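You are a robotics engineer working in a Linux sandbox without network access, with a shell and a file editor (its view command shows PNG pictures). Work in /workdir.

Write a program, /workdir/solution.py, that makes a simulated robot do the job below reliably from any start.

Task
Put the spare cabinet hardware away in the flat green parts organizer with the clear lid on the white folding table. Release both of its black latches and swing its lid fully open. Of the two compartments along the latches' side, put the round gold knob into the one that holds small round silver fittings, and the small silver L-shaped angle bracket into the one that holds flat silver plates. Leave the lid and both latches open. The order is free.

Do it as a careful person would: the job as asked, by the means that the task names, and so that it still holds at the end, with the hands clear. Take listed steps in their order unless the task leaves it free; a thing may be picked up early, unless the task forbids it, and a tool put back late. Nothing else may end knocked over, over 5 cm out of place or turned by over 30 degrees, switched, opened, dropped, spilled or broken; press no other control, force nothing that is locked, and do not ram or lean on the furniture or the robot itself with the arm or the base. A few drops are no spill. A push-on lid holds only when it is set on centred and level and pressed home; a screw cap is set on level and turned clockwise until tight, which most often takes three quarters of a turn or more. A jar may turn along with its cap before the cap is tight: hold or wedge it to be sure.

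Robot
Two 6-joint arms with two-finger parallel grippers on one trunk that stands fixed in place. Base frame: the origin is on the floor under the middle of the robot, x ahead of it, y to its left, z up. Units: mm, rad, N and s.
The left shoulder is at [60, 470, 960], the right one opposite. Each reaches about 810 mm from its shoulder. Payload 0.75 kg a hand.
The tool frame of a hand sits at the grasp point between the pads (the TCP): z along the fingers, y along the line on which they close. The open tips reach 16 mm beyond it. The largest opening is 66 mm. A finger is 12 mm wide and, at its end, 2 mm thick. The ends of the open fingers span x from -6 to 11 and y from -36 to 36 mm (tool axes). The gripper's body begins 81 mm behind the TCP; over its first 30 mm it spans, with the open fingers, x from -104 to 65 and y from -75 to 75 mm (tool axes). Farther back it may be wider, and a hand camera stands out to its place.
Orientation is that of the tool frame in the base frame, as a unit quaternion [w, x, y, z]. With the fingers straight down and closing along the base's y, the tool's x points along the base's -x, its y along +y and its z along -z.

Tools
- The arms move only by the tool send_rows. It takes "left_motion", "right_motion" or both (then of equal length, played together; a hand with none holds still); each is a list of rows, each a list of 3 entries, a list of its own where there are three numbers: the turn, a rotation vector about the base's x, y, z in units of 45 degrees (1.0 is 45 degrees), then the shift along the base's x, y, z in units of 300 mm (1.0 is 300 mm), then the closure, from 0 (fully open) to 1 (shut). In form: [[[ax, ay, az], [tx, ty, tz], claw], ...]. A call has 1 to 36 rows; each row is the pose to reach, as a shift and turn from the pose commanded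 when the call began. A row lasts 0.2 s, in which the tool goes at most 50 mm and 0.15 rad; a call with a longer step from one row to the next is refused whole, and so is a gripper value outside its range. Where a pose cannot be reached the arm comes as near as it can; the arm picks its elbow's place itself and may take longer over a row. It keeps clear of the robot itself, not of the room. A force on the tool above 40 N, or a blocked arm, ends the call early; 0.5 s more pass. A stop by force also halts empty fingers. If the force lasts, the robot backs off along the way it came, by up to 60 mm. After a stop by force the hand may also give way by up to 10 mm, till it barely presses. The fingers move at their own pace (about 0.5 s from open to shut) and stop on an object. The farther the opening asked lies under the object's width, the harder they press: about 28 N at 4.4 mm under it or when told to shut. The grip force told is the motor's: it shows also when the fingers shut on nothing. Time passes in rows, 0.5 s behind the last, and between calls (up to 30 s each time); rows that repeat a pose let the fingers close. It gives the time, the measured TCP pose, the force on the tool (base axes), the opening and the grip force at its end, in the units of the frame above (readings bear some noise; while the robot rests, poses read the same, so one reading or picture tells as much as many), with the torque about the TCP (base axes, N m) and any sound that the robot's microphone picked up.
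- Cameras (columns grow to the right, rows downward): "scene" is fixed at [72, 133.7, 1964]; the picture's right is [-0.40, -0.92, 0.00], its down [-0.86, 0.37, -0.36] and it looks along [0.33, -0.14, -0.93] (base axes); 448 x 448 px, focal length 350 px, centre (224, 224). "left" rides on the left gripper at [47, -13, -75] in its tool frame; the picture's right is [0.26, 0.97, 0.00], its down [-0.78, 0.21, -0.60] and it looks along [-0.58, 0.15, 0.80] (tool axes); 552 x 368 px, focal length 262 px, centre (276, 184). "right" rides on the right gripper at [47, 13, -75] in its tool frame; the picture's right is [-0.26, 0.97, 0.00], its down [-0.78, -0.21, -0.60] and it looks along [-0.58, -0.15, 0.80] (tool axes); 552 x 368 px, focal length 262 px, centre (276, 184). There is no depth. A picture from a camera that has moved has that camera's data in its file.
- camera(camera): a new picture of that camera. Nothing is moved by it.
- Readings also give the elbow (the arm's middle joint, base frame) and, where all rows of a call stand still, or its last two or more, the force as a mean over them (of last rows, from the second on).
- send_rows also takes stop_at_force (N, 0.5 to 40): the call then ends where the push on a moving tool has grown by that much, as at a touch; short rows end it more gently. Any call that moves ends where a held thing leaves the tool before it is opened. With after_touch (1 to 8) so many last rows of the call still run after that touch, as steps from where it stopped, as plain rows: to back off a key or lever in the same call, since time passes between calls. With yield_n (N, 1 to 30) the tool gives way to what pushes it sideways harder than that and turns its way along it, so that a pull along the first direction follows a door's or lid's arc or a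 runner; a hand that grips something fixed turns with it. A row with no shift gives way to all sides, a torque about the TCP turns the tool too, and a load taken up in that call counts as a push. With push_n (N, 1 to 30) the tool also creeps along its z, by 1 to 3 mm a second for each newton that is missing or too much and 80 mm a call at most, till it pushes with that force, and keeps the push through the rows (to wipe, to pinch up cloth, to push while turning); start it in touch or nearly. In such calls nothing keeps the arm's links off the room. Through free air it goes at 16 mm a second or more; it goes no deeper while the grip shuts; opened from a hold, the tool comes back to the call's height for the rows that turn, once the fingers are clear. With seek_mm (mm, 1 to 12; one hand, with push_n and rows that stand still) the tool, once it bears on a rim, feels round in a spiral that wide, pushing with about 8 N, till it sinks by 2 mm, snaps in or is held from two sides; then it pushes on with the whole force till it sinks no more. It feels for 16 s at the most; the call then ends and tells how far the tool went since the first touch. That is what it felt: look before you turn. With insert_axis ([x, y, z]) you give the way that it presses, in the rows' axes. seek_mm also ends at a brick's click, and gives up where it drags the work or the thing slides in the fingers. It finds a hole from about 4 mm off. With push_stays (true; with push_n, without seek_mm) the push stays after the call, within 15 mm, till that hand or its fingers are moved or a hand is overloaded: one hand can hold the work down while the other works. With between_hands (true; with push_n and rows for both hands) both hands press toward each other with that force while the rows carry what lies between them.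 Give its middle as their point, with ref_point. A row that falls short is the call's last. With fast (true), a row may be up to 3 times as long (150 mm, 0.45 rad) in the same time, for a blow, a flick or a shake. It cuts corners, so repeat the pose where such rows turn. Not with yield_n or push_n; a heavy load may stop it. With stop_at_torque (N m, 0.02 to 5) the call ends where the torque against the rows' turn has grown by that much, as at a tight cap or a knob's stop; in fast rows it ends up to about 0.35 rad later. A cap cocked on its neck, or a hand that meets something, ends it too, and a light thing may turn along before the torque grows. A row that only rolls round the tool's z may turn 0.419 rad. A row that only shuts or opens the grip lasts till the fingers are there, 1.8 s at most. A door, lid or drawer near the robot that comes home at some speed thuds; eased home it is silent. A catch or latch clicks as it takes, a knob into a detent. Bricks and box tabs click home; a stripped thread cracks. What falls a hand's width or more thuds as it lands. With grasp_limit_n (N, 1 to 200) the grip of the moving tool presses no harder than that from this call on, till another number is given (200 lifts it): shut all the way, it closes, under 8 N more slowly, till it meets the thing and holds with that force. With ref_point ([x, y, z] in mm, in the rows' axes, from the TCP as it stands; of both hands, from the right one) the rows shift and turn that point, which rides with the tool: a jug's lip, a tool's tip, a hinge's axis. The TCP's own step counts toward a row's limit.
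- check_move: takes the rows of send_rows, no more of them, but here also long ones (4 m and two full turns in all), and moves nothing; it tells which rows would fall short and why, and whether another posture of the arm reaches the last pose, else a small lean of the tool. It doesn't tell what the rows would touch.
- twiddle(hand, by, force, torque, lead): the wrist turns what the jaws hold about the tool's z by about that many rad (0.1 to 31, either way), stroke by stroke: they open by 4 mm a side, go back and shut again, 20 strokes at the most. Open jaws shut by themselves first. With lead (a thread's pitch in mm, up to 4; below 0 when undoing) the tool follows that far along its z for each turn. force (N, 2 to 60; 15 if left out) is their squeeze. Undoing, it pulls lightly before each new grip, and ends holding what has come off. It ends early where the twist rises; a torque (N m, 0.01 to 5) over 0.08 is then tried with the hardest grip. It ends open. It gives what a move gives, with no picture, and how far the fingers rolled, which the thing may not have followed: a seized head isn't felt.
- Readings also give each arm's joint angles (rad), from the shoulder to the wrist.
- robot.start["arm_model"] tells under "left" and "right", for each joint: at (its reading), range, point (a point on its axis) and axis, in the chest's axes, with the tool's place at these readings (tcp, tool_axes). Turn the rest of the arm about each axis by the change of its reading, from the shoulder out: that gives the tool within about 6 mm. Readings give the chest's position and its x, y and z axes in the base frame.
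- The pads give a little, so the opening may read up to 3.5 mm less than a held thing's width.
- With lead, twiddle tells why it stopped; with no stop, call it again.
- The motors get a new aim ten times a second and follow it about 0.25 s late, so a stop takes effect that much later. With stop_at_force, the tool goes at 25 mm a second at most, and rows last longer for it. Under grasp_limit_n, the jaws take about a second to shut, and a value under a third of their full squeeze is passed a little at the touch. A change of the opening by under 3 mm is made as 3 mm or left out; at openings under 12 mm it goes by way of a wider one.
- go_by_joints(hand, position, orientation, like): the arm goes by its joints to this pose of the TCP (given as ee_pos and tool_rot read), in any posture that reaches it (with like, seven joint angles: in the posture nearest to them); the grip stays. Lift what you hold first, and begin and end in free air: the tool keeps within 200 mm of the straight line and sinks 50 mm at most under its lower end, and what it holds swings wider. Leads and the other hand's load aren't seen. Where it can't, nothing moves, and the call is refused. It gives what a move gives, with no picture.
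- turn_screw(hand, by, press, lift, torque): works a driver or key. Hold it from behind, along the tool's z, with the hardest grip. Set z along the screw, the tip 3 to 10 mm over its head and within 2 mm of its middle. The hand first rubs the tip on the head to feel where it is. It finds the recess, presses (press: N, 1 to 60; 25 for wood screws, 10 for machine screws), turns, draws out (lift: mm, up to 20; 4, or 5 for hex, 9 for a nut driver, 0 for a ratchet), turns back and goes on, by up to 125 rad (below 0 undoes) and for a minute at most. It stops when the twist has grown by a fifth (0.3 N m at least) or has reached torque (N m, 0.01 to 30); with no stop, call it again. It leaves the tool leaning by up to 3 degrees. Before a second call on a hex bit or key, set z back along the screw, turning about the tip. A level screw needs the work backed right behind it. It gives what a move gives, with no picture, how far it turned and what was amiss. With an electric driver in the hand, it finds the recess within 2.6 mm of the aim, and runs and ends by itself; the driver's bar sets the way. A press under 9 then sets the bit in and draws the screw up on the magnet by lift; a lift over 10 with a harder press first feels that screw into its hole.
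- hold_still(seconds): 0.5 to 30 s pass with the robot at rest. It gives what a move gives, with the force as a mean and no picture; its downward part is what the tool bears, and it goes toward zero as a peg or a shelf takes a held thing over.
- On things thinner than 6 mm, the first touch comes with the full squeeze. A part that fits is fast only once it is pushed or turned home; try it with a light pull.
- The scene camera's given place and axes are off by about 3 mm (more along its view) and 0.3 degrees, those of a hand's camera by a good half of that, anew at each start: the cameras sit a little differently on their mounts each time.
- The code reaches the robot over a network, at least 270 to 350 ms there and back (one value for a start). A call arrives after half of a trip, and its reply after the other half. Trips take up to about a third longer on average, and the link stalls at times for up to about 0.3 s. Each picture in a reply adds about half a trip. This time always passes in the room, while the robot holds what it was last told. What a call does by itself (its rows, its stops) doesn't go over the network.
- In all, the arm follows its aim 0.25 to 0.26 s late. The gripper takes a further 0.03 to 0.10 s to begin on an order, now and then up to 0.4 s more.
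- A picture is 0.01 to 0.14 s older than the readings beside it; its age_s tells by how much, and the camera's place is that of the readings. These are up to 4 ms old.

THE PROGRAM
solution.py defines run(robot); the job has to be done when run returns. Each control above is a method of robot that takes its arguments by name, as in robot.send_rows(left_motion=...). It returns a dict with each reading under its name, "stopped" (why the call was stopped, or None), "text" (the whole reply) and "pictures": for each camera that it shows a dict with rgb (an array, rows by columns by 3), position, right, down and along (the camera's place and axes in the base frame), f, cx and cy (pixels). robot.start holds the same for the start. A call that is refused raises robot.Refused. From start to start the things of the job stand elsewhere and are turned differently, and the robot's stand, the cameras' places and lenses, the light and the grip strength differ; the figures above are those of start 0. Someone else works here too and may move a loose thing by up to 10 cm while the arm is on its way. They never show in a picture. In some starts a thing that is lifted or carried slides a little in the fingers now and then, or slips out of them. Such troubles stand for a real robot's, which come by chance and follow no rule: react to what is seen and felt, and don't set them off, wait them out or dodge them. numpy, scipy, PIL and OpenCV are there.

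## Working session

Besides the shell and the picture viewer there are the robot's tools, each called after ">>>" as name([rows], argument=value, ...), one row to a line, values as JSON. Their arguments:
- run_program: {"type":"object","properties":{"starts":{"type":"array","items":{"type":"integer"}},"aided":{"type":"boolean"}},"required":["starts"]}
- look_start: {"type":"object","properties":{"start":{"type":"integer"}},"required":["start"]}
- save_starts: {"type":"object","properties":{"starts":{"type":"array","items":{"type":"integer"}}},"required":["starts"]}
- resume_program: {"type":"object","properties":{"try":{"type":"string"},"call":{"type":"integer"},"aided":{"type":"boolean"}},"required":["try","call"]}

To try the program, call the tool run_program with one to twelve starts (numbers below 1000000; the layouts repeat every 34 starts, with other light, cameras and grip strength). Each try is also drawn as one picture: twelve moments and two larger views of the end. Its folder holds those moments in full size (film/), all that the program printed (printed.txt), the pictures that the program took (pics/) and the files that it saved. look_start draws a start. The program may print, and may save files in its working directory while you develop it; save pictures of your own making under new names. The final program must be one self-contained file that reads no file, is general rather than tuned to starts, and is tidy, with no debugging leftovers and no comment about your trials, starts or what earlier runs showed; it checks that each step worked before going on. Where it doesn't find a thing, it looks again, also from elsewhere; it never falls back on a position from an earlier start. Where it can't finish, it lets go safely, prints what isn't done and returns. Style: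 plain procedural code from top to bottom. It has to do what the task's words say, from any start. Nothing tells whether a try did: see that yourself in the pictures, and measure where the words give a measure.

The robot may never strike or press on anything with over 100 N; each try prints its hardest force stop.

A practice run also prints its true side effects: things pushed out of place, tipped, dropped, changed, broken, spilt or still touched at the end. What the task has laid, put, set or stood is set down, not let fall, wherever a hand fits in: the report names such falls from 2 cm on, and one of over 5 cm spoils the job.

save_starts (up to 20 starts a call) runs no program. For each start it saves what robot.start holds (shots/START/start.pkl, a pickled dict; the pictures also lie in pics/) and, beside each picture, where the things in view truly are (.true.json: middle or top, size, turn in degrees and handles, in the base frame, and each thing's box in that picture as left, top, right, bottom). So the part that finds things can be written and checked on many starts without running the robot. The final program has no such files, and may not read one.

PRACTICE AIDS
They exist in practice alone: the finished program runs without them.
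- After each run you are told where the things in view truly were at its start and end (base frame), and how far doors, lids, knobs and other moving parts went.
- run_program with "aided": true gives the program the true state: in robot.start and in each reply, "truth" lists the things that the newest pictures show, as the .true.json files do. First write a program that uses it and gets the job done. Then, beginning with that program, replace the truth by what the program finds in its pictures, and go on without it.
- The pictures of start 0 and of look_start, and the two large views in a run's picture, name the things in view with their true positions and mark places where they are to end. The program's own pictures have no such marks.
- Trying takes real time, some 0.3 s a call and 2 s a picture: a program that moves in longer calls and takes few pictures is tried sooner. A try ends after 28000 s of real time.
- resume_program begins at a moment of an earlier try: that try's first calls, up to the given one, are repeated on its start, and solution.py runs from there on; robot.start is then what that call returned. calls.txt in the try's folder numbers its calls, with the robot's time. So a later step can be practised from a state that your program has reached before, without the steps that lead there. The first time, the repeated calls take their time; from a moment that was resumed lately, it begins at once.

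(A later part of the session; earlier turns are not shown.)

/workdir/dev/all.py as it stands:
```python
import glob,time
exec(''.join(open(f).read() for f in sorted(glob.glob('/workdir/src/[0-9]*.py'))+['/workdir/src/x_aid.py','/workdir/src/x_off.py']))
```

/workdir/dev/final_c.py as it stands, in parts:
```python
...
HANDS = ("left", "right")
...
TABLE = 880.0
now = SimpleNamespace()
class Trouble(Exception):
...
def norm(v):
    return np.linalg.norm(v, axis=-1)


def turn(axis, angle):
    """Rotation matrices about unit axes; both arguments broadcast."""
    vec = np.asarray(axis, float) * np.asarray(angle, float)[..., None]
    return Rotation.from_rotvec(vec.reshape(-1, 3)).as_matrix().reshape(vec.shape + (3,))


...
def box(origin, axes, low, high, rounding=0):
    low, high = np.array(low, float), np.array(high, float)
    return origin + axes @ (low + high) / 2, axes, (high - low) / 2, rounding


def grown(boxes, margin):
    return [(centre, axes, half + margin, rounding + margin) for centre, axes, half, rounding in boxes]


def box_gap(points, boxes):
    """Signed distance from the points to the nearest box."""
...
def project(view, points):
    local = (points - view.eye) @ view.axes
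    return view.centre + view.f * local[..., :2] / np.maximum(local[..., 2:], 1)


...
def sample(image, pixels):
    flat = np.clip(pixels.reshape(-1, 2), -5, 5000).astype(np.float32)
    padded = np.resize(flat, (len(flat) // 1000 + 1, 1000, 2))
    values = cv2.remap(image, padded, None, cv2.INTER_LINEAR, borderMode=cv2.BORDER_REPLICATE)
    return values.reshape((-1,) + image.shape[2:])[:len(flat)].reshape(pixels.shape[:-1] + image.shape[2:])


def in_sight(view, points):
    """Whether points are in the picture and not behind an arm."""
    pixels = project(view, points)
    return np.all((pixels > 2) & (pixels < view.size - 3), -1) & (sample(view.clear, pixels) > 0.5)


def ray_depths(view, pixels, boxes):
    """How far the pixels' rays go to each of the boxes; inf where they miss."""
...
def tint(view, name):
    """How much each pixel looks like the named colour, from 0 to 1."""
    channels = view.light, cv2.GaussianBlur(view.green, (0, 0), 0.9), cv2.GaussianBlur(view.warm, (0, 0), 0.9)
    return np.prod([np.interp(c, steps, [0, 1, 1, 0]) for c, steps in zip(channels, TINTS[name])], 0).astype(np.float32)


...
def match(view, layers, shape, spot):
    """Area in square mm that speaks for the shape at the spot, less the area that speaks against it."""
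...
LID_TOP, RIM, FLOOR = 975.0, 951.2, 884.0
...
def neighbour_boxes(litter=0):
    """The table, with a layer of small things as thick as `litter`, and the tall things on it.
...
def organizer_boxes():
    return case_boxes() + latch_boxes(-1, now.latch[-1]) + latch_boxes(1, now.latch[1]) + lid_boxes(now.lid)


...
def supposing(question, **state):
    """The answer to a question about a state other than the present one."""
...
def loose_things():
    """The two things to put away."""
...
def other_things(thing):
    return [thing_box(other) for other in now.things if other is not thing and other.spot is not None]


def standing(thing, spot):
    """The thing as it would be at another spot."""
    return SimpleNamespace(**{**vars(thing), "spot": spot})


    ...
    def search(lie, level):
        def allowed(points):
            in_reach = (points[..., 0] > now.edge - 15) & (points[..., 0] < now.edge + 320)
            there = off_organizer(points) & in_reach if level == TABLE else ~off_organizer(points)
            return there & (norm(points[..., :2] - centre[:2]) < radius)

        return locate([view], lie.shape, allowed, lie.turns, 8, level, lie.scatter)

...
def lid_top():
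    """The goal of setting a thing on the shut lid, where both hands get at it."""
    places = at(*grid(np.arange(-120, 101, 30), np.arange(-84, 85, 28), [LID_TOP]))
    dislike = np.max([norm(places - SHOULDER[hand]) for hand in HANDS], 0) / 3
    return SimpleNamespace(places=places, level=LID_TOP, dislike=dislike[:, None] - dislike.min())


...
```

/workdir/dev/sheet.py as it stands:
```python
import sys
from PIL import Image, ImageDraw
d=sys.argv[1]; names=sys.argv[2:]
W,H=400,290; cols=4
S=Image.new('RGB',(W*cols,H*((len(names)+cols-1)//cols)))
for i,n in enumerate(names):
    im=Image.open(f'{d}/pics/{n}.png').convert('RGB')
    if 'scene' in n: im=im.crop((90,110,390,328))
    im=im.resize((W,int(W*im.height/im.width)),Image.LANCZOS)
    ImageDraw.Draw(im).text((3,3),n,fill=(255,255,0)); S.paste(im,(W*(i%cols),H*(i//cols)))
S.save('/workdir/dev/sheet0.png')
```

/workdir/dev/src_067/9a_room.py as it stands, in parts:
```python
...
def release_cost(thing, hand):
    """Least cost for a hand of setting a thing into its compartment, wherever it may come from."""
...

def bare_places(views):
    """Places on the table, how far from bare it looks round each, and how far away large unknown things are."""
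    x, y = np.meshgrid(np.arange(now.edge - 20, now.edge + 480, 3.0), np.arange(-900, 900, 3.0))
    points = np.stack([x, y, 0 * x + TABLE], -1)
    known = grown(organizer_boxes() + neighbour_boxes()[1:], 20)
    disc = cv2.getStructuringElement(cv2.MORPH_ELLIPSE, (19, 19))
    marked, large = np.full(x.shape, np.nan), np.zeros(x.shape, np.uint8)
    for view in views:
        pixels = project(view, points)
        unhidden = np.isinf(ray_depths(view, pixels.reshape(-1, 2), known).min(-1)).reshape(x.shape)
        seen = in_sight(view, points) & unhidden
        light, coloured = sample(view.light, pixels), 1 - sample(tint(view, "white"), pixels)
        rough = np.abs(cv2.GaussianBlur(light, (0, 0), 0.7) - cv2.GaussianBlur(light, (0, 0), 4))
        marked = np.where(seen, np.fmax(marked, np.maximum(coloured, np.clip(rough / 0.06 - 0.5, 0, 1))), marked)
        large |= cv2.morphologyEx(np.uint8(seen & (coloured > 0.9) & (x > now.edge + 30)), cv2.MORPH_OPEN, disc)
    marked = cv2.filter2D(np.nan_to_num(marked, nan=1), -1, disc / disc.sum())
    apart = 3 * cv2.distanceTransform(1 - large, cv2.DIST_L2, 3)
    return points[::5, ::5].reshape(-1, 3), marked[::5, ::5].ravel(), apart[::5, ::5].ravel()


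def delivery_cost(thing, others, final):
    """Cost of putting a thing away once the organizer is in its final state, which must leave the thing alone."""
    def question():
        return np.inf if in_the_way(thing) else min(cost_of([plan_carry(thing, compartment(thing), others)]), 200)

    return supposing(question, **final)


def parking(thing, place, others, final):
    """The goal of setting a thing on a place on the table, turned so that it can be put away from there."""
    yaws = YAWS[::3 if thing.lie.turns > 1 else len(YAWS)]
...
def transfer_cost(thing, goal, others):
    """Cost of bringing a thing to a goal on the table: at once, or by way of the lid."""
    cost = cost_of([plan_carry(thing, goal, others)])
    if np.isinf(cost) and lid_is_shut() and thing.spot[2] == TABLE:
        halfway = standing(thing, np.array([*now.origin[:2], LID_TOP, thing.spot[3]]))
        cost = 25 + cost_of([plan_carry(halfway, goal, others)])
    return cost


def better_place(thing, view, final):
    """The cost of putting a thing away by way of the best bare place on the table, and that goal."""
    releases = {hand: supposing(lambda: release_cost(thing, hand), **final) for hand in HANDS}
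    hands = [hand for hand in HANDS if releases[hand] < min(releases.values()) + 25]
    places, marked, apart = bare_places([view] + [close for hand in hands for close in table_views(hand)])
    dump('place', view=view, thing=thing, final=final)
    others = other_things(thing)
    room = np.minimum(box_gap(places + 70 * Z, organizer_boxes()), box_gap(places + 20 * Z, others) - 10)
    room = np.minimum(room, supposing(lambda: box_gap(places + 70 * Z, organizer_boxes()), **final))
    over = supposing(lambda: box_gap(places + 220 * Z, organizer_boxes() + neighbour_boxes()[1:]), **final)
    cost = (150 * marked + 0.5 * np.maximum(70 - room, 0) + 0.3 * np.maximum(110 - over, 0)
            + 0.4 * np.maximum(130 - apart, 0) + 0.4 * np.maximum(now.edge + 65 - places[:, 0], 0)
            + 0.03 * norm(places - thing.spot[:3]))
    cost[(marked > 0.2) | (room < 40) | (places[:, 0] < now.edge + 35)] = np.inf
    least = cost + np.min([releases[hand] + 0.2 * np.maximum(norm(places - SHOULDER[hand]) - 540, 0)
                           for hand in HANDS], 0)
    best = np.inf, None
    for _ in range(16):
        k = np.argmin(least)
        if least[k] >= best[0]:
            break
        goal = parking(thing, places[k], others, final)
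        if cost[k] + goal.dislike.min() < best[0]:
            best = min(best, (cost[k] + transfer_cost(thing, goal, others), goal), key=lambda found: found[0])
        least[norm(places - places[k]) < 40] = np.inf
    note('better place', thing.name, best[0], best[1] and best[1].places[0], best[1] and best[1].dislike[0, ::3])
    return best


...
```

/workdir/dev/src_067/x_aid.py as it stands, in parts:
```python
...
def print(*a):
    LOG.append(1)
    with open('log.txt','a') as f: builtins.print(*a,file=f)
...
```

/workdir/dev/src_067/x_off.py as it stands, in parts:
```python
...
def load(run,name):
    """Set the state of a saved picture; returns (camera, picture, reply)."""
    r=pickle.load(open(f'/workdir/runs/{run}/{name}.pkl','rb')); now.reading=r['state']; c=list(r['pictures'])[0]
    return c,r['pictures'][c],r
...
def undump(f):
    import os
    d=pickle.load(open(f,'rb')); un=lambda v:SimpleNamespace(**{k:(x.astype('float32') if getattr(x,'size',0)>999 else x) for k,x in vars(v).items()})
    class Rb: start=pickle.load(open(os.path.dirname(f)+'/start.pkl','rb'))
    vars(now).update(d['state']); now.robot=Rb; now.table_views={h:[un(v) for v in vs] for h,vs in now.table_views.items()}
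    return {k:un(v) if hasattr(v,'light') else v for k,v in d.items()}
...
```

View /workdir/dev/m.png

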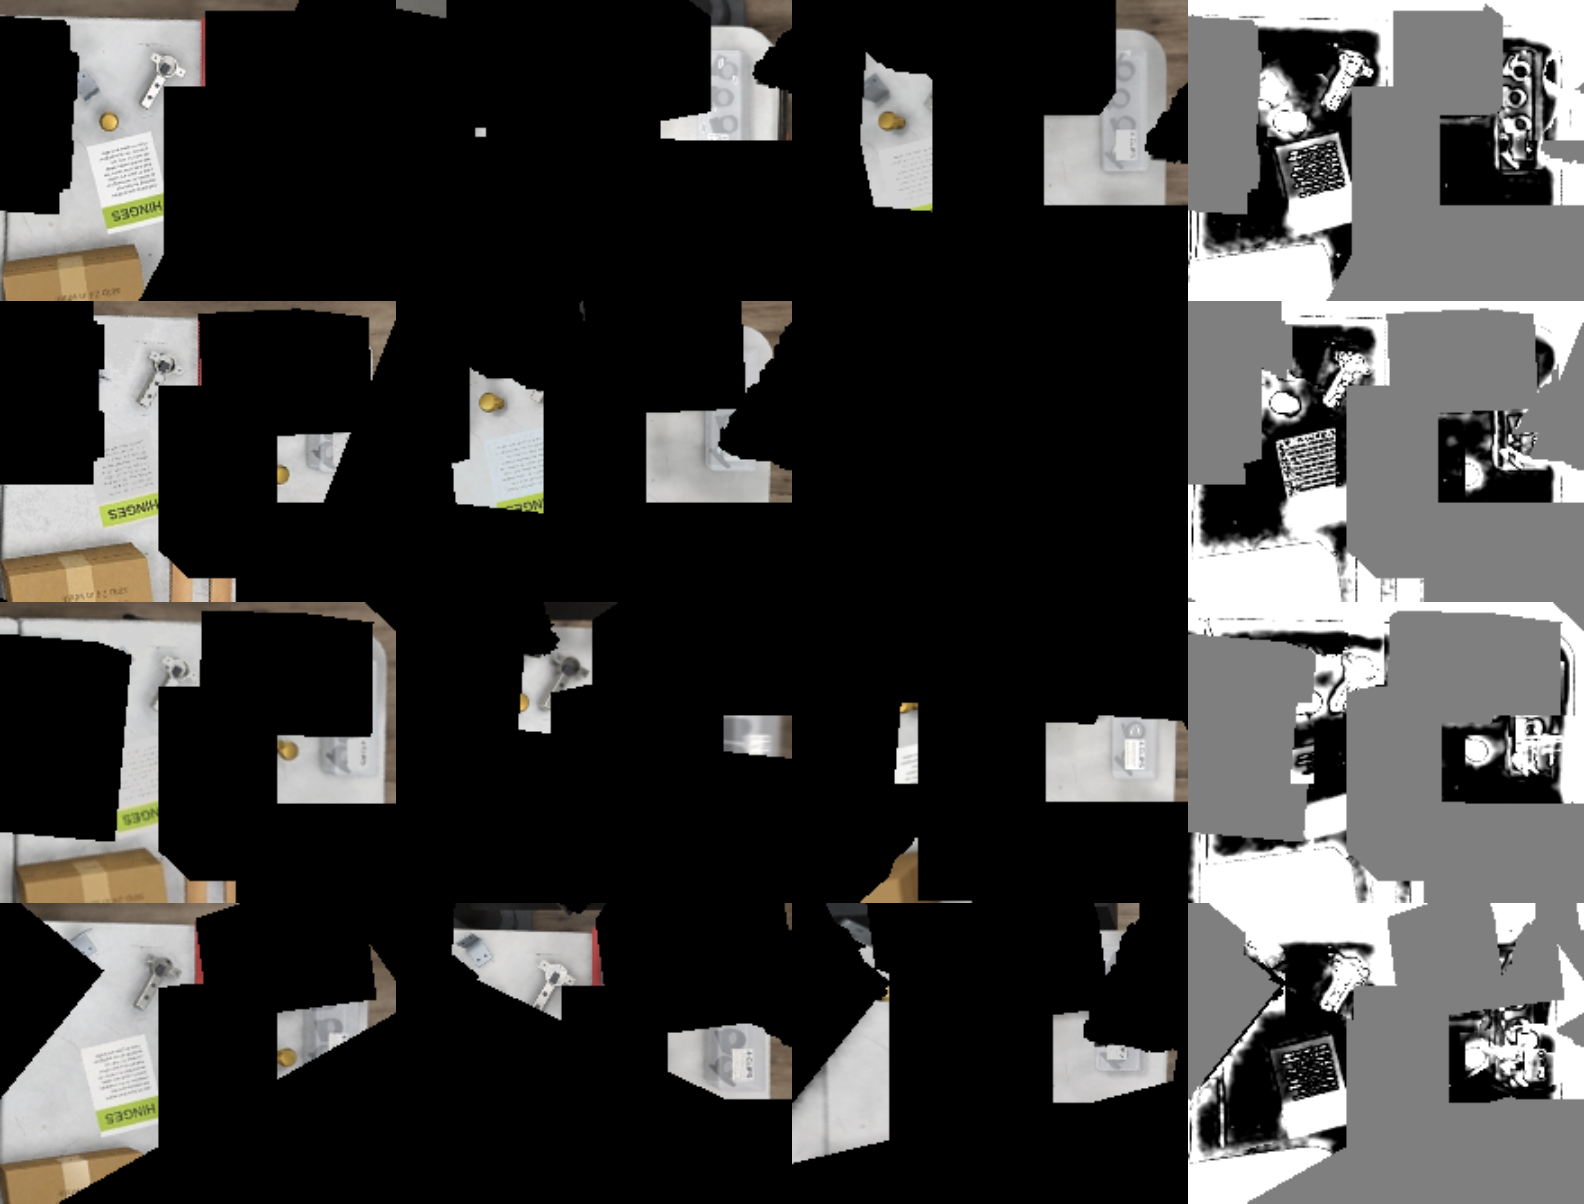

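```bash
cd /workdir && python - <<'E'
import json,glob,re,numpy as np
t=json.load(open('shots/0/pics/000_scene.true.json'))['things']
for x in t:
    if x['name'] in('cup hinge','carpenter pencil','plinth clip pack','green parts cup'): print({k:v for k,v in x.items() if k!='box'})
num=r'\[([^\]]*)\]'
for f in sorted(glob.glob('runs/0[456]*/log.txt')):
    L=open(f).read().split('\n'); plan=None
    for i,l in enumerate(L):
        m=re.match(r'\s+carry (\w+) (\w+) .*'+num,l)
        if m: plan=(m[1],m[2],np.array(m[3].split(),float))
        if l.startswith('put ') and plan and plan[2][2]==880:
            sp=[re.search(r'spot '+plan[0]+' '+num+r' ([\d.-]+)',k) for k in L[i+1:i+5]]; sp=[s for s in sp if s]
            if sp and f>'runs/05': s=np.array(sp[0][1].split(),float); print(f[5:-8],plan[0][0],plan[1][0],(s-plan[2])[:2].round(0),end=' | ')
E
```

```text
{'name': 'green parts cup', 'centre': [420.0, 410.0, 935.0], 'size': [105.0, 105.0, 110.0], 'yaw': -90.0, 'tilt': 0, 'foot_top_z': [880.0, 990.0]}
{'name': 'carpenter pencil', 'centre': [417.0, 330.0, 883.0], 'size': [145.0, 14.0, 7.0], 'yaw': 0.0, 'tilt': 0, 'foot_top_z': [880.0, 887.0]}
{'name': 'plinth clip pack', 'centre': [500.0, 540.0, 896.0], 'size': [190.0, 70.0, 32.0], 'yaw': 0.0, 'tilt': 0, 'foot_top_z': [880.0, 912.0]}
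052_start1023 b l [-8. -7.] | 052_start1036 b l [-1. -8.] | 052_start1036 k l [ 0. -1.] | 052_start1046 k l [ 0. -2.] | 052_start1046 b l [-5.  2.] | 052_start1091 b l [-10.  -3.] | 054_start2056 b l [1. 1.] | 054_start2056 b l [-2.  2.] | 054_start2056 b l [-1.  4.] | 054_start2056 b l [-1.  4.] | 054_start2061 k l [-1.  5.] | 054_start2061 b l [-4.  1.] | 054_start2061 b l [0. 6.] | 065_start2056 b l [0. 2.] | 065_start2061 k l [2. 2.] | 065_start2077 b l [-2. -1.] | 065_start2085 k l [-1.  3.] | 065_start2085 b l [5. 1.] | 065_start2098 k r [2. 1.] | 065_start2098 b l [-3. -0.] | 065_start2100 k l [3. 5.] | 065_start2100 b l [ 5. -1.] | 065_start2101 k l [ 3. -2.] | 065_start2101 b l [4. 0.] | 065_start2102 b l [-5.  1.] | 
```

```bash
cd /workdir && grep -h -A12 '"cup hinge"' shots/12/pics/000_scene.true.json | head -0; python - <<'E'
import json
t=json.load(open('/workdir/shots/12/pics/000_scene.true.json'))['things']
for x in t:
    if x['name'] in('cup hinge','green parts cup','hinge leaflet'): print({k:v for k,v in x.items() if k!='box'})
p='/workdir/src/9a_room.py'; s=open(p).read()
old=s[s.index('def bare_places(views):'):s.index('def delivery_cost(')]
new='''def bare_places(views):
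    """Places on the table, and a dislike for each: how far from bare it looks, and how near unknown things are."""
    x, y = np.meshgrid(np.arange(now.edge - 20, now.edge + 480, 3.0), np.arange(-900, 900, 3.0))
    points = np.stack([x, y, 0 * x + TABLE], -1)
    known = grown(organizer_boxes() + neighbour_boxes()[1:], 20)
    marked, coloured = np.full(x.shape, np.nan), np.zeros(x.shape)
    for view in views:
        pixels = project(view, points)
        unhidden = np.isinf(ray_depths(view, pixels.reshape(-1, 2), known).min(-1)).reshape(x.shape)
        seen = in_sight(view, points) & unhidden
        light, colour = sample(view.light, pixels), 1 - sample(tint(view, "white"), pixels)
        rough = np.abs(cv2.GaussianBlur(light, (0, 0), 0.7) - cv2.GaussianBlur(light, (0, 0), 4))
        marked = np.where(seen, np.fmax(marked, np.maximum(colour, np.clip(rough / 0.06 - 0.5, 0, 1))), marked)
        coloured = np.maximum(coloured, seen * colour)

    def disc(size):
        return cv2.getStructuringElement(cv2.MORPH_ELLIPSE, (size, size))

    def distance_to(image, size):
        patches = cv2.morphologyEx(np.uint8((image > 0.9) & (x > now.edge + 30)), cv2.MORPH_OPEN, disc(size))
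        return 3 * cv2.distanceTransform(1 - patches, cv2.DIST_L2, 3)

    share = cv2.filter2D(np.nan_to_num(marked, nan=1), -1, disc(19) / disc(19).sum())
    dislike = (150 * share + 0.4 * np.maximum(130 - distance_to(coloured, 19), 0)
               + 0.2 * np.maximum(45 - distance_to(marked, 5), 0) ** 2 + 0.4 * np.maximum(now.edge + 65 - x, 0))
    dislike[(share > 0.2) | (x < now.edge + 35)] = np.inf
    return points[::3, ::3].reshape(-1, 3), dislike[::3, ::3].ravel()


'''
s=s.replace(old,new)
s=s.replace("places, marked, apart = bare_places(","places, cost = bare_places(")
old=s[s.index("    cost = (150 * marked + 0.5"):s.index("    least = cost + np.min(")]
new='''    cost += 0.5 * np.maximum(70 - room, 0) + 0.3 * np.maximum(110 - over, 0) + 0.03 * norm(places - thing.spot[:3])
    cost[room < 40] = np.inf
'''
s=s.replace(old,new)
open(p,'w').write(s)
E
cat > dev/p22.py <<'E'
import sys,glob,time
src=sys.argv[2]
exec(''.join(open(f).read() for f in sorted(glob.glob(src+'/[0-9]*.py'))+['/workdir/src/x_aid.py','/workdir/src/x_off.py']))
note=lambda *a:None
seen={}
for f in sorted(glob.glob('/workdir/runs/0[456]*/place*.pkl'),reverse=True):
    st=int(f.split('start')[1].split('/')[0])
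    d=undump(f)
    if not d['final']: continue
    key=(st%34,d['thing'].name,f.split('/')[-2]); 
    first=[k for k in seen if k[:2]==key[:2]]
    if not first or first[0]==key: seen[key]=f
for n,key in enumerate(sorted(seen)):
    d=undump(seen[key]); th=d['thing']; t=time.process_time()
    for x in now.things+[th]:
        fresh=[y for y in loose_things() if y.name==x.name][0]
        for k,v in vars(fresh).items(): vars(x).setdefault(k,v)
        x.lies=fresh.lies; x.lie=fresh.lies[0]
    now.things=[th if x.name==th.name else x for x in now.things]
    take_turn=lambda h:None; travel=lambda *a:None; plan_view=lambda *a,**k:None
    cost=delivery_cost(th,other_things(th),d['final'])
    v,g=better_place(th,d['view'],d['final']); out=''
    if g:
        cup=np.round((now.cup[:2]-[20,10])/50)*50+[20,10]
        h=np.array([*(cup+[30,-160]),TABLE]); A=turn(Z,np.radians(-30))
        gap=box_gap(g.places[0]+5*Z,[box(h,A,[-46,-31,0],[-8,31,16],6),box(h,A,[-10,-9,0],[46,9,16])])
        out='(%d,%d) hinge %.0f'%(*(g.places[0,:2]-cup),gap)
    print(key[0],key[1][0],key[2][:3],'now %.0f -> %.0f'%(cost,v),out,flush=True)
E
export OMP_NUM_THREADS=1; (python dev/p22.py 0 dev/src_067 > dev/a0.txt 2>&1 &) ; timeout 570 python dev/p22.py 0 src > dev/a1.txt 2>&1; paste -d'|' dev/a0.txt dev/a1.txt | column -t -s'|'
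```

```text
{'name': 'cup hinge', 'centre': [350.0, 550.0, 888.0], 'size': [96.0, 34.0, 17.0], 'yaw': -30.0, 'tilt': 0, 'foot_top_z': [880.0, 897.0]}
{'name': 'green parts cup', 'centre': [320.0, 710.0, 935.0], 'size': [105.0, 105.0, 110.0], 'yaw': -90.0, 'tilt': 0, 'foot_top_z': [880.0, 990.0]}
{'name': 'hinge leaflet', 'centre': [520.0, 505.0, 880.0], 'corners': [[606.0, 470.0, 880.0], [579.0, 576.0, 881.0], [434.0, 540.0, 880.0], [461.0, 434.0, 880.0]], 'top_z': 882.0, 'own_corners': [[434.0, 540.0, 880.0], [461.0, 434.0, 880.0], [606.0, 470.0, 880.0], [579.0, 576.0, 881.0]], 'lies_open': 1.0}bash: column: command not found
```

```bash
cd /workdir && paste -d'|' dev/a0.txt <(cut -d' ' -f6- dev/a1.txt)
```

```text
1 b 042 now 200 -> 60 (166,50) hinge 220|-> 58 (139,8) hinge 171
3 b 065 now 200 -> 24 (-6,-200) hinge 22|-> 24 (-15,-206) hinge 31
3 k 043 now 57 -> 56 (36,-215) hinge 36|-> 55 (42,-215) hinge 33
5 k 048 now 200 -> 20 (188,15) hinge 209|-> 21 (182,18) hinge 207
11 b 065 now 200 -> 57 (166,-195) hinge 94|-> 64 (121,-195) hinge 51
11 k 065 now 200 -> 24 (136,30) hinge 187|-> 24 (157,57) hinge 221
13 k 043 now inf -> 44 (-33,-355) hinge 178|-> 46 (-27,-361) hinge 183
14 b 043 now 200 -> 25 (9,-200) hinge 20|-> 26 (3,-194) hinge 14
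14 k 043 now inf -> 27 (144,40) hinge 200|-> 27 (138,31) hinge 189
16 b 065 now 200 -> 62 (133,10) hinge 169|-> 62 (142,13) hinge 176
16 k 052 now 200 -> 64 (151,40) hinge 204|-> 62 (157,22) hinge 193
17 b 041 now 84 -> 26 (-37,-200) hinge 37|-> 25 (-31,-194) hinge 29
17 k 042 now inf -> 16 (143,25) hinge 187|-> 20 (158,58) hinge 222
21 b 054 now 200 -> 42 (134,40) hinge 194|-> 38 (164,49) hinge 218
21 k 065 now 200 -> 16 (-16,-200) hinge 27|-> 17 (-16,-203) hinge 29
24 b 065 now 200 -> 25 (166,45) hinge 216|-> 24 (166,48) hinge 219
24 k 065 now 200 -> 129 (-29,-825) hinge 641|-> inf 
26 b 065 now inf -> 49 (187,-210) hinge 118|-> 43 (100,-204) hinge 37
26 k 065 now 200 -> 26 (157,45) hinge 211|-> 27 (163,48) hinge 217
27 b 065 now 200 -> 23 (-15,-205) hinge 30|-> 22 (-18,-199) hinge 27
27 k 065 now 200 -> 37 (180,35) hinge 218|-> 35 (171,35) hinge 212
28 b 065 now 200 -> 39 (168,-200) hinge 97|-> 39 (168,-200) hinge 97
28 k 065 now 95 -> 99 (93,-200) hinge 29|-> 98 (96,-200) hinge 31
30 b 043 now 200 -> 26 (173,20) hinge 202|-> 28 (167,17) hinge 196
31 b 043 now 200 -> 26 (-21,-205) hinge 33|-> 29 (-15,-190) hinge 18
31 k 043 now inf -> 62 (159,35) hinge 204|-> 63 (147,44) hinge 205
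32 b 043 now 200 -> 57 (187,35) hinge 222|-> 53 (181,53) hinge 232
```

```bash
cd /workdir && ls runs/043_start{14,31,48,65,17,51}/place* runs/041_start{17,51}/place* 2>/dev/null; OMP_NUM_THREADS=1 python dev/p21.py $(ls runs/043_start{14,48}/place* 2>/dev/null | tail -1) $(ls runs/043_start{31,65}/place* 2>/dev/null | tail -1) runs/065_start2077/place013.pkl runs/065_start2098/place025.pkl
```

```text
runs/041_start17/place013.pkl
runs/041_start17/place026.pkl
runs/043_start31/place013.pkl
runs/043_start31/place085.pkl
runs/043_start31/place096.pkl
```

View /workdir/dev/m.png

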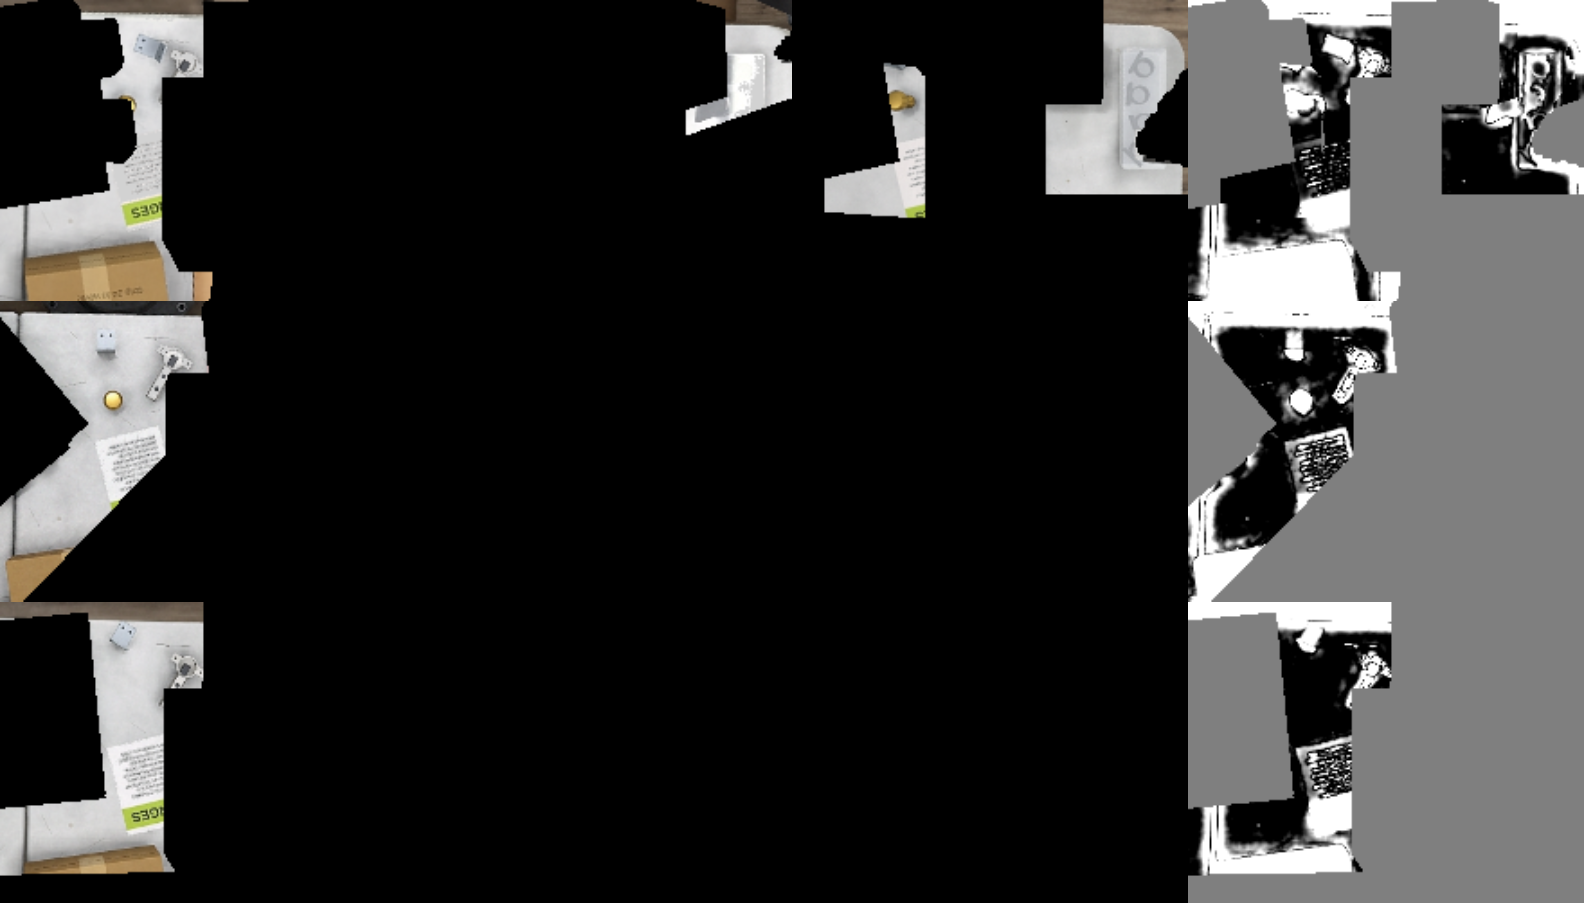

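```bash
cd /workdir && python - <<'E'
p='/workdir/src/9a_room.py'; s=open(p).read()
old=s[s.index("    def distance_to(image, size):"):s.index("    share = cv2.filter2D")]
new='''    def distance_to(patches, size):
        patches = cv2.morphologyEx(np.uint8(patches & (x > now.edge + 30)), cv2.MORPH_OPEN, disc(size))
        return 3 * cv2.distanceTransform(1 - patches, cv2.DIST_L2, 3)

'''
s=s.replace(old,new)
old=s[s.index("    dislike = (150 * share"):s.index("    dislike[(share > 0.2)")]
new='''    large = distance_to(coloured > 0.9, 19)
    small = distance_to(cv2.blur(np.nan_to_num(marked), (3, 3)) > 0.65, 3)
    dislike = (150 * share + 0.4 * np.maximum(130 - large, 0) + 0.2 * np.maximum(46 - small, 0) ** 2
               + 0.4 * np.maximum(now.edge + 65 - x, 0))
'''
s=s.replace(old,new); open(p,'w').write(s)
E
cat > dev/p23.py <<'E'
import sys,glob,time
src=sys.argv[2]
exec(''.join(open(f).read() for f in sorted(glob.glob(src+'/[0-9]*.py'))+['/workdir/src/x_aid.py','/workdir/src/x_off.py']))
note=lambda *a:None
d=undump(sys.argv[1]); th=d['thing']
now.things=[th if x.name==th.name else x for x in now.things]
take_turn=lambda h:None; travel=lambda *a:None; plan_view=lambda *a,**k:None
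_p,_t=parking,transfer_cost
def parking(t,pl,o,f):
    g=_p(t,pl,o,f); print('\n',pl[:2],'%.0f'%g.dislike.min(),end=' '); return g
def transfer_cost(*a):
    c=_t(*a); print('transfer %.0f'%c,end=''); return c
print(th.name,th.spot,{h:supposing(lambda: release_cost(th,h),**d['final']) for h in HANDS},now.driver,now.edge)
print('\n',better_place(th,d['view'],d['final'])[0])
E
export OMP_NUM_THREADS=1; python dev/p23.py runs/065_start2098/place012.pkl dev/src_067 & python dev/p23.py runs/065_start2098/place012.pkl src > dev/a1.txt; wait; cat dev/a1.txt; sed -n 8,42p runs/065_start2098/log.txt | cut -c1-140
```

```text
knob [494.1 250.6 880.    0.7] {'left': np.float64(70.0472391250695), 'right': np.float64(6.076861385818333)} [ 478.3 -243.6  880.     0.2] 336.0

 [ 556. -330.] 20 transfer inf
 [ 556. -375.] 13 transfer inf
 [ 451. -345.] 9 transfer inf
 [ 511. -405.] 9 transfer inf
 [ 466. -420.] 7 transfer inf
 [ 706. -135.] 200 transfer inf
 [ 721. -180.] 200 transfer inf
 [ 721. -240.] 200 transfer inf
 [706. -90.] 200 transfer inf
 [ 691. -210.] 200 transfer inf
 [ 496. -450.] 8 transfer inf
 [ 646. -210.] 200 transfer inf
 [ 556. -420.] 13 transfer inf
 [706. -45.] 200 transfer inf
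 [ 391. -315.] 9 transfer 69
 [691.  15.] 200 
 129.31326855236796
knob [494.1 250.6 880.    0.7] {'left': np.float64(70.0472391250695), 'right': np.float64(6.076861385818333)} [ 478.3 -243.6  880.     0.2] 336.0

 [ 568. -324.] 26 transfer inf
 [ 559. -378.] 16 transfer inf
 [ 478. -432.] 7 transfer inf
 [ 523. -414.] 9 transfer inf
 [ 712. -162.] 200 transfer inf
 [ 730. -234.] 200 transfer inf
 [ 703. -108.] 200 transfer inf
 [ 694. -216.] 200 transfer inf
 [703. -63.] 200 transfer inf
 [ 658. -189.] 200 transfer inf
 [ 739. -126.] 200 transfer inf
 [ 748. -198.] 200 transfer inf
 [694.  -9.] 200 transfer inf
 [ 595. -198.] 200 transfer inf
 [739. -81.] 200 transfer inf
 [694.  36.] 200 transfer inf
 inf
    spot bracket [369.9 270.2 880.    2.6] 672.92  
    best pose 124.85 [ -7.6 -60.8   0. ] -22.00
    delivery knob 200
    above 0.92 [ 0.   0.  -0.  -1.5]
    sight right [0.84] [ 0.4 -0.2 -0.2 -0.1 -0.1  0.2 -0.2  0.7  0.4  0.  -0.1  0.1]
    better place knob 129.31 [ 391. -315.  880.] [9.2 9.2 9.2 9.2 9.2 9.2 9.2 9.2]
    carry knob left 13.62 24.00 [411.   -6.8 975.    0.5]
    sight left [0.91] [ 0.3 -0.1  0.1  0.5  0.  -0.9 -0.5  0.6 -0.2  0.1 -0.1 -0.1]
    spot knob [494.9 250.6 880.    0.5] 520.94  
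    spot knob [495.9 251.5 880.   -0. ] 480.75  
at thing left t 88.2 tip [-213.8   27.2  887.9] F [-14.0, 5.0, -1.8] w 55.9   
gripped left t 89.8 tip [-213.9   27.7  887.6] F [-5.2, 1.0, 2.5] w 28.1   
    sight left [0.38] [-0.3 -0.1 -0.  -0.   0.3  0.5 -0.2  0.   0.1  0.3 -0.   0.4]
put left t 101.1 tip [ 33.5 -83.1 982. ] F [7.3, -8.6, 13.1] w 27.5   
      TRUE left latch 0 right latch 0 lid -0 moved [0. 0.] 0.0
    spot knob [408.   -4.9 975.    0.6] 563.61  
    delivery knob inf
    above 0.91 [-0.   0.1 -0.  -1.5]
    better place knob 48.73 [ 466. -420.  880.] [7.1 7.1 7.1 7.1 7.1 7.1 7.1 7.1]
    carry knob right 14.78 24.00 [ 466. -420.  880.    6.]
    spot knob [402.7 -11.1 975.    0.2] 566.10  
    spot knob [402.2  -9.8 975.   -0.3] 437.15  
at thing right t 128.6 tip [ 30.8 -88.6 983.1] F [1.1, 0.2, 4.1] w 55.9   
gripped right t 130.2 tip [ 32.4 -89.4 981.8] F [-9.9, -11.4, 0.3] w 27.8   
put right t 142.8 tip [446.9 -64.7 889.7] F [0.0, -0.5, 9.5] w 27.8   
      TRUE left latch 0 right latch 0 lid -0 moved [0. 0.] 0.0
    spot knob [ 468.  -419.1  880.    -0. ] 604.49  
    delivery knob 7.10
    delivery bracket 200
    above 0.91 [ 0.   0.  -0.  -1.5]
    better place bracket 24.91 [586. 555. 880.] [17.5 15.5 19.9 11.9 17.5  8.8 14.8 10.5]
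    carry bracket left 13.51 0.00 [586.  555.  880.    5.5]
    spot bracket [369.1 267.5 880.    2.6] 660.30  
    spot bracket [377.6 267.5 880.    1.1] 525.66  tent
    spot bracket [369.8 267.8 880.    2.6] 623.72  
```

```bash
cd /workdir && python - <<'E'
p='/workdir/src/9a_room.py'; s=open(p).read()
old='''        halfway = standing(thing, np.array([*now.origin[:2], LID_TOP, thing.spot[3]]))
'''
new='''        lid = lid_top()
        halfway = standing(thing, np.append(lid.places[lid.dislike.argmin()], thing.spot[3]))
'''
assert old in s; s=s.replace(old,new)
s=s.replace("    for _ in range(16):\n        k = np.argmin(least)","    for _ in range(24):\n        k = np.argmin(least)")
open(p,'w').write(s)
E
export OMP_NUM_THREADS=1; timeout 570 python dev/p22.py 0 src > dev/a1.txt 2>&1; paste -d'|' dev/a0.txt <(cut -d' ' -f6- dev/a1.txt)
```

```text
1 b 042 now 200 -> 60 (166,50) hinge 220|
3 b 065 now 200 -> 24 (-6,-200) hinge 22|22, in <module>
3 k 043 now 57 -> 56 (36,-215) hinge 36|out=''
5 k 048 now 200 -> 20 (188,15) hinge 209|   ~~~~~~~~~~~~^^^^^^^^^^^^^^^^^^^^^^^^^
11 b 065 now 200 -> 57 (166,-195) hinge 94|2053, in better_place
11 k 065 now 200 -> 24 (136,30) hinge 187|2028, in transfer_cost
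13 k 043 now inf -> 44 (-33,-355) hinge 178|1589, in plan_carry
14 b 043 now 200 -> 25 (9,-200) hinge 20|1543, in plan_grasp
14 k 043 now inf -> 27 (144,40) hinge 200|758, in obstacles
16 b 065 now 200 -> 62 (133,10) hinge 169|
16 k 052 now 200 -> 64 (151,40) hinge 204|
17 b 041 now 84 -> 26 (-37,-200) hinge 37|
17 k 042 now inf -> 16 (143,25) hinge 187|
21 b 054 now 200 -> 42 (134,40) hinge 194|
21 k 065 now 200 -> 16 (-16,-200) hinge 27|
24 b 065 now 200 -> 25 (166,45) hinge 216|
24 k 065 now 200 -> 129 (-29,-825) hinge 641|
26 b 065 now inf -> 49 (187,-210) hinge 118|
26 k 065 now 200 -> 26 (157,45) hinge 211|
27 b 065 now 200 -> 23 (-15,-205) hinge 30|
27 k 065 now 200 -> 37 (180,35) hinge 218|
28 b 065 now 200 -> 39 (168,-200) hinge 97|
28 k 065 now 95 -> 99 (93,-200) hinge 29|
30 b 043 now 200 -> 26 (173,20) hinge 202|
31 b 043 now 200 -> 26 (-21,-205) hinge 33|
31 k 043 now inf -> 62 (159,35) hinge 204|
32 b 043 now 200 -> 57 (187,35) hinge 222|
```

```bash
cd /workdir && ls runs/067_start2073/pics | grep -v json | tr '\n' ' '; cat runs/067_start2073/printed.txt; grep -n -v -E "s (send_rows|camera|go_by_joints)$" runs/067_start2073/calls.txt | head
```

```text
000_left.png 000_right.png 000_scene.png 001_scene.png 005_scene.png 006_scene.png 009_right.png 011_right.png 027_right.png 029_right.png 032_right.png 045_right.png 048_right.png 066_right.png 069_right.png 071_right.png 083_right.png 086_scene.png 089_right.png 091_right.png 106_scene.png 107_scene.png 108_scene.png 109_scene.png 111_right.png 113_right.png 117_left.png 119_left.png 122_left.png 125_scene.png 127_left.png 129_left.png 132_left.png 148_left.png 152_right.png 154_right.png 172_scene.png 178_scene.png 179_scene.png 181_right.png 185_right.png 195_right.png 207_right.png 211_left.png 214_left.png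 223_left.png 234_left.png 236_scene.png 238_right.png 240_right.png 252_right.png 254_right.png 256_right.png 268_right.png 270_scene.png 271_scene.png 272_scene.png 273_scene.png 274_scene.png 
```

```bash
cd /workdir && python - <<'E'
p='/workdir/src/9a_room.py'; s=open(p).read()
old='''np.append(lid.places[lid.dislike.argmin()], thing.spot[3]))'''
new='''np.array([*lid.places[lid.dislike.argmin(), :2], LID_TOP, thing.spot[3]]))'''
assert old in s; s=s.replace(old,new)
open(p,'w').write(s)
E
export OMP_NUM_THREADS=1; (python dev/p22.py 0 src > dev/a1.txt 2>&1 &); python dev/sheet.py runs/067_start2073 109_scene 111_right 113_right 117_left 119_left 122_left 125_scene 127_left 129_left 132_left 148_left 152_right 154_right 172_scene 179_scene 181_right 185_right 195_right 207_right 211_left
```

```text
(no output)
```

View /workdir/dev/sheet0.png

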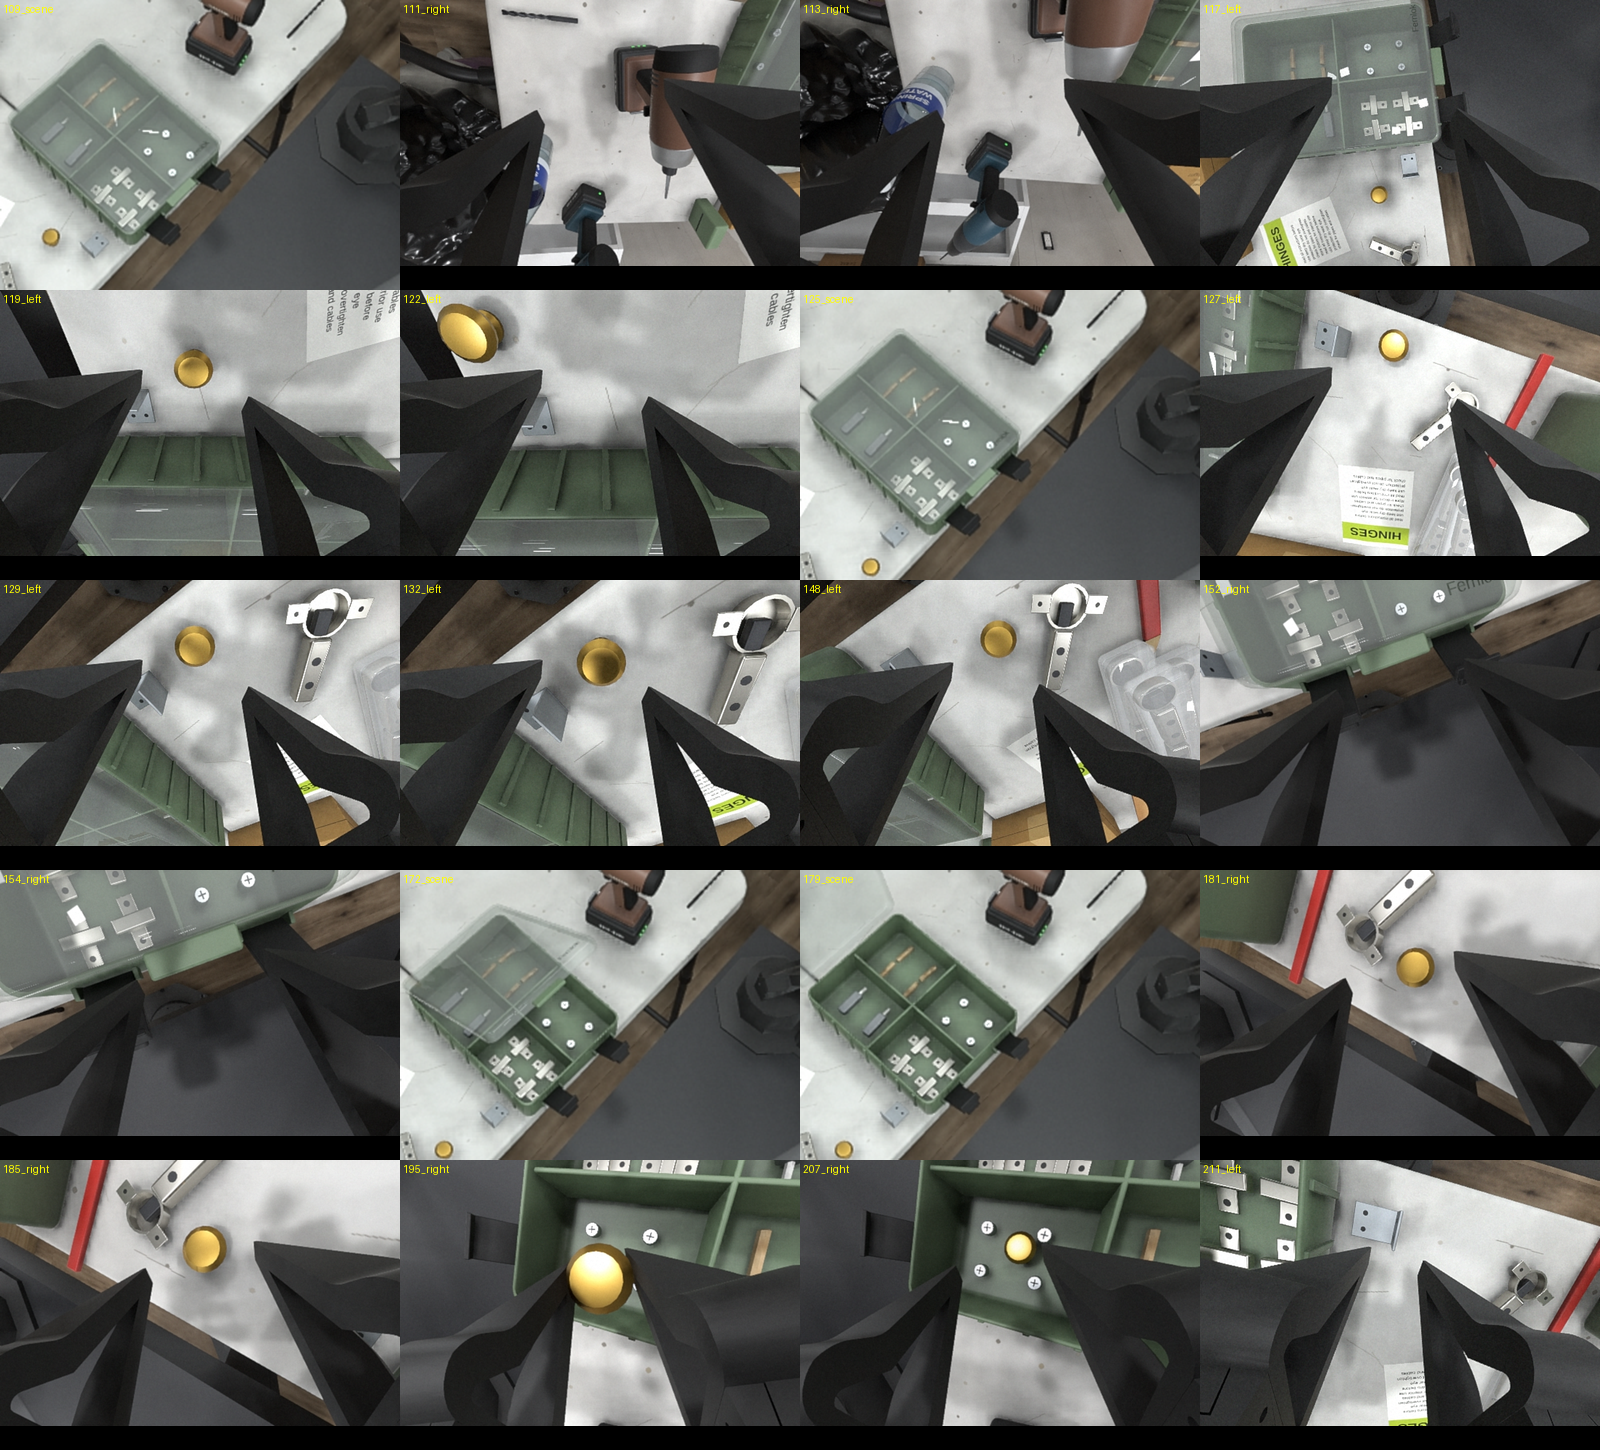

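```bash
cd /workdir && sleep 200; while pgrep -f p22.py >/dev/null; do sleep 5; done; paste -d'|' dev/a0.txt <(cut -d' ' -f6- dev/a1.txt)
```

```text
1 b 042 now 200 -> 60 (166,50) hinge 220|-> 47 (139,8) hinge 171
3 b 065 now 200 -> 24 (-6,-200) hinge 22|-> 29 (-24,-206) hinge 36
3 k 043 now 57 -> 56 (36,-215) hinge 36|-> 57 (168,37) hinge 211
5 k 048 now 200 -> 20 (188,15) hinge 209|-> 20 (191,9) hinge 207
11 b 065 now 200 -> 57 (166,-195) hinge 94|-> 64 (130,-195) hinge 59
11 k 065 now 200 -> 24 (136,30) hinge 187|-> 26 (157,57) hinge 221
13 k 043 now inf -> 44 (-33,-355) hinge 178|-> 50 (-27,-352) hinge 174
14 b 043 now 200 -> 25 (9,-200) hinge 20|-> 36 (3,-203) hinge 22
14 k 043 now inf -> 27 (144,40) hinge 200|-> 27 (138,31) hinge 189
16 b 065 now 200 -> 62 (133,10) hinge 169|-> 62 (142,13) hinge 176
16 k 052 now 200 -> 64 (151,40) hinge 204|-> 52 (157,22) hinge 193
17 b 041 now 84 -> 26 (-37,-200) hinge 37|-> 27 (167,-194) hinge 95
17 k 042 now inf -> 16 (143,25) hinge 187|-> 20 (131,22) hinge 177
21 b 054 now 200 -> 42 (134,40) hinge 194|-> 38 (164,49) hinge 218
21 k 065 now 200 -> 16 (-16,-200) hinge 27|-> 21 (164,49) hinge 218
24 b 065 now 200 -> 25 (166,45) hinge 216|-> 24 (166,48) hinge 219
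24 k 065 now 200 -> 129 (-29,-825) hinge 641|-> 86 (58,-942) hinge 751
26 b 065 now inf -> 49 (187,-210) hinge 118|-> 47 (127,-177) hinge 53
26 k 065 now 200 -> 26 (157,45) hinge 211|-> 33 (181,48) hinge 228
27 b 065 now 200 -> 23 (-15,-205) hinge 30|-> 22 (-18,-208) hinge 35
27 k 065 now 200 -> 37 (180,35) hinge 218|-> 35 (171,35) hinge 212
28 b 065 now 200 -> 39 (168,-200) hinge 97|-> 39 (168,-200) hinge 97
28 k 065 now 95 -> 99 (93,-200) hinge 29|-> 95 (123,-875) hinge 687
30 b 043 now 200 -> 26 (173,20) hinge 202|-> 28 (167,17) hinge 196
31 b 043 now 200 -> 26 (-21,-205) hinge 33|-> 35 (156,35) hinge 202
31 k 043 now inf -> 62 (159,35) hinge 204|-> 50 (156,35) hinge 202
32 b 043 now 200 -> 57 (187,35) hinge 222|-> 54 (181,53) hinge 232
```

```bash
cd /workdir && ./mk e22
```

```text
(no output)
```

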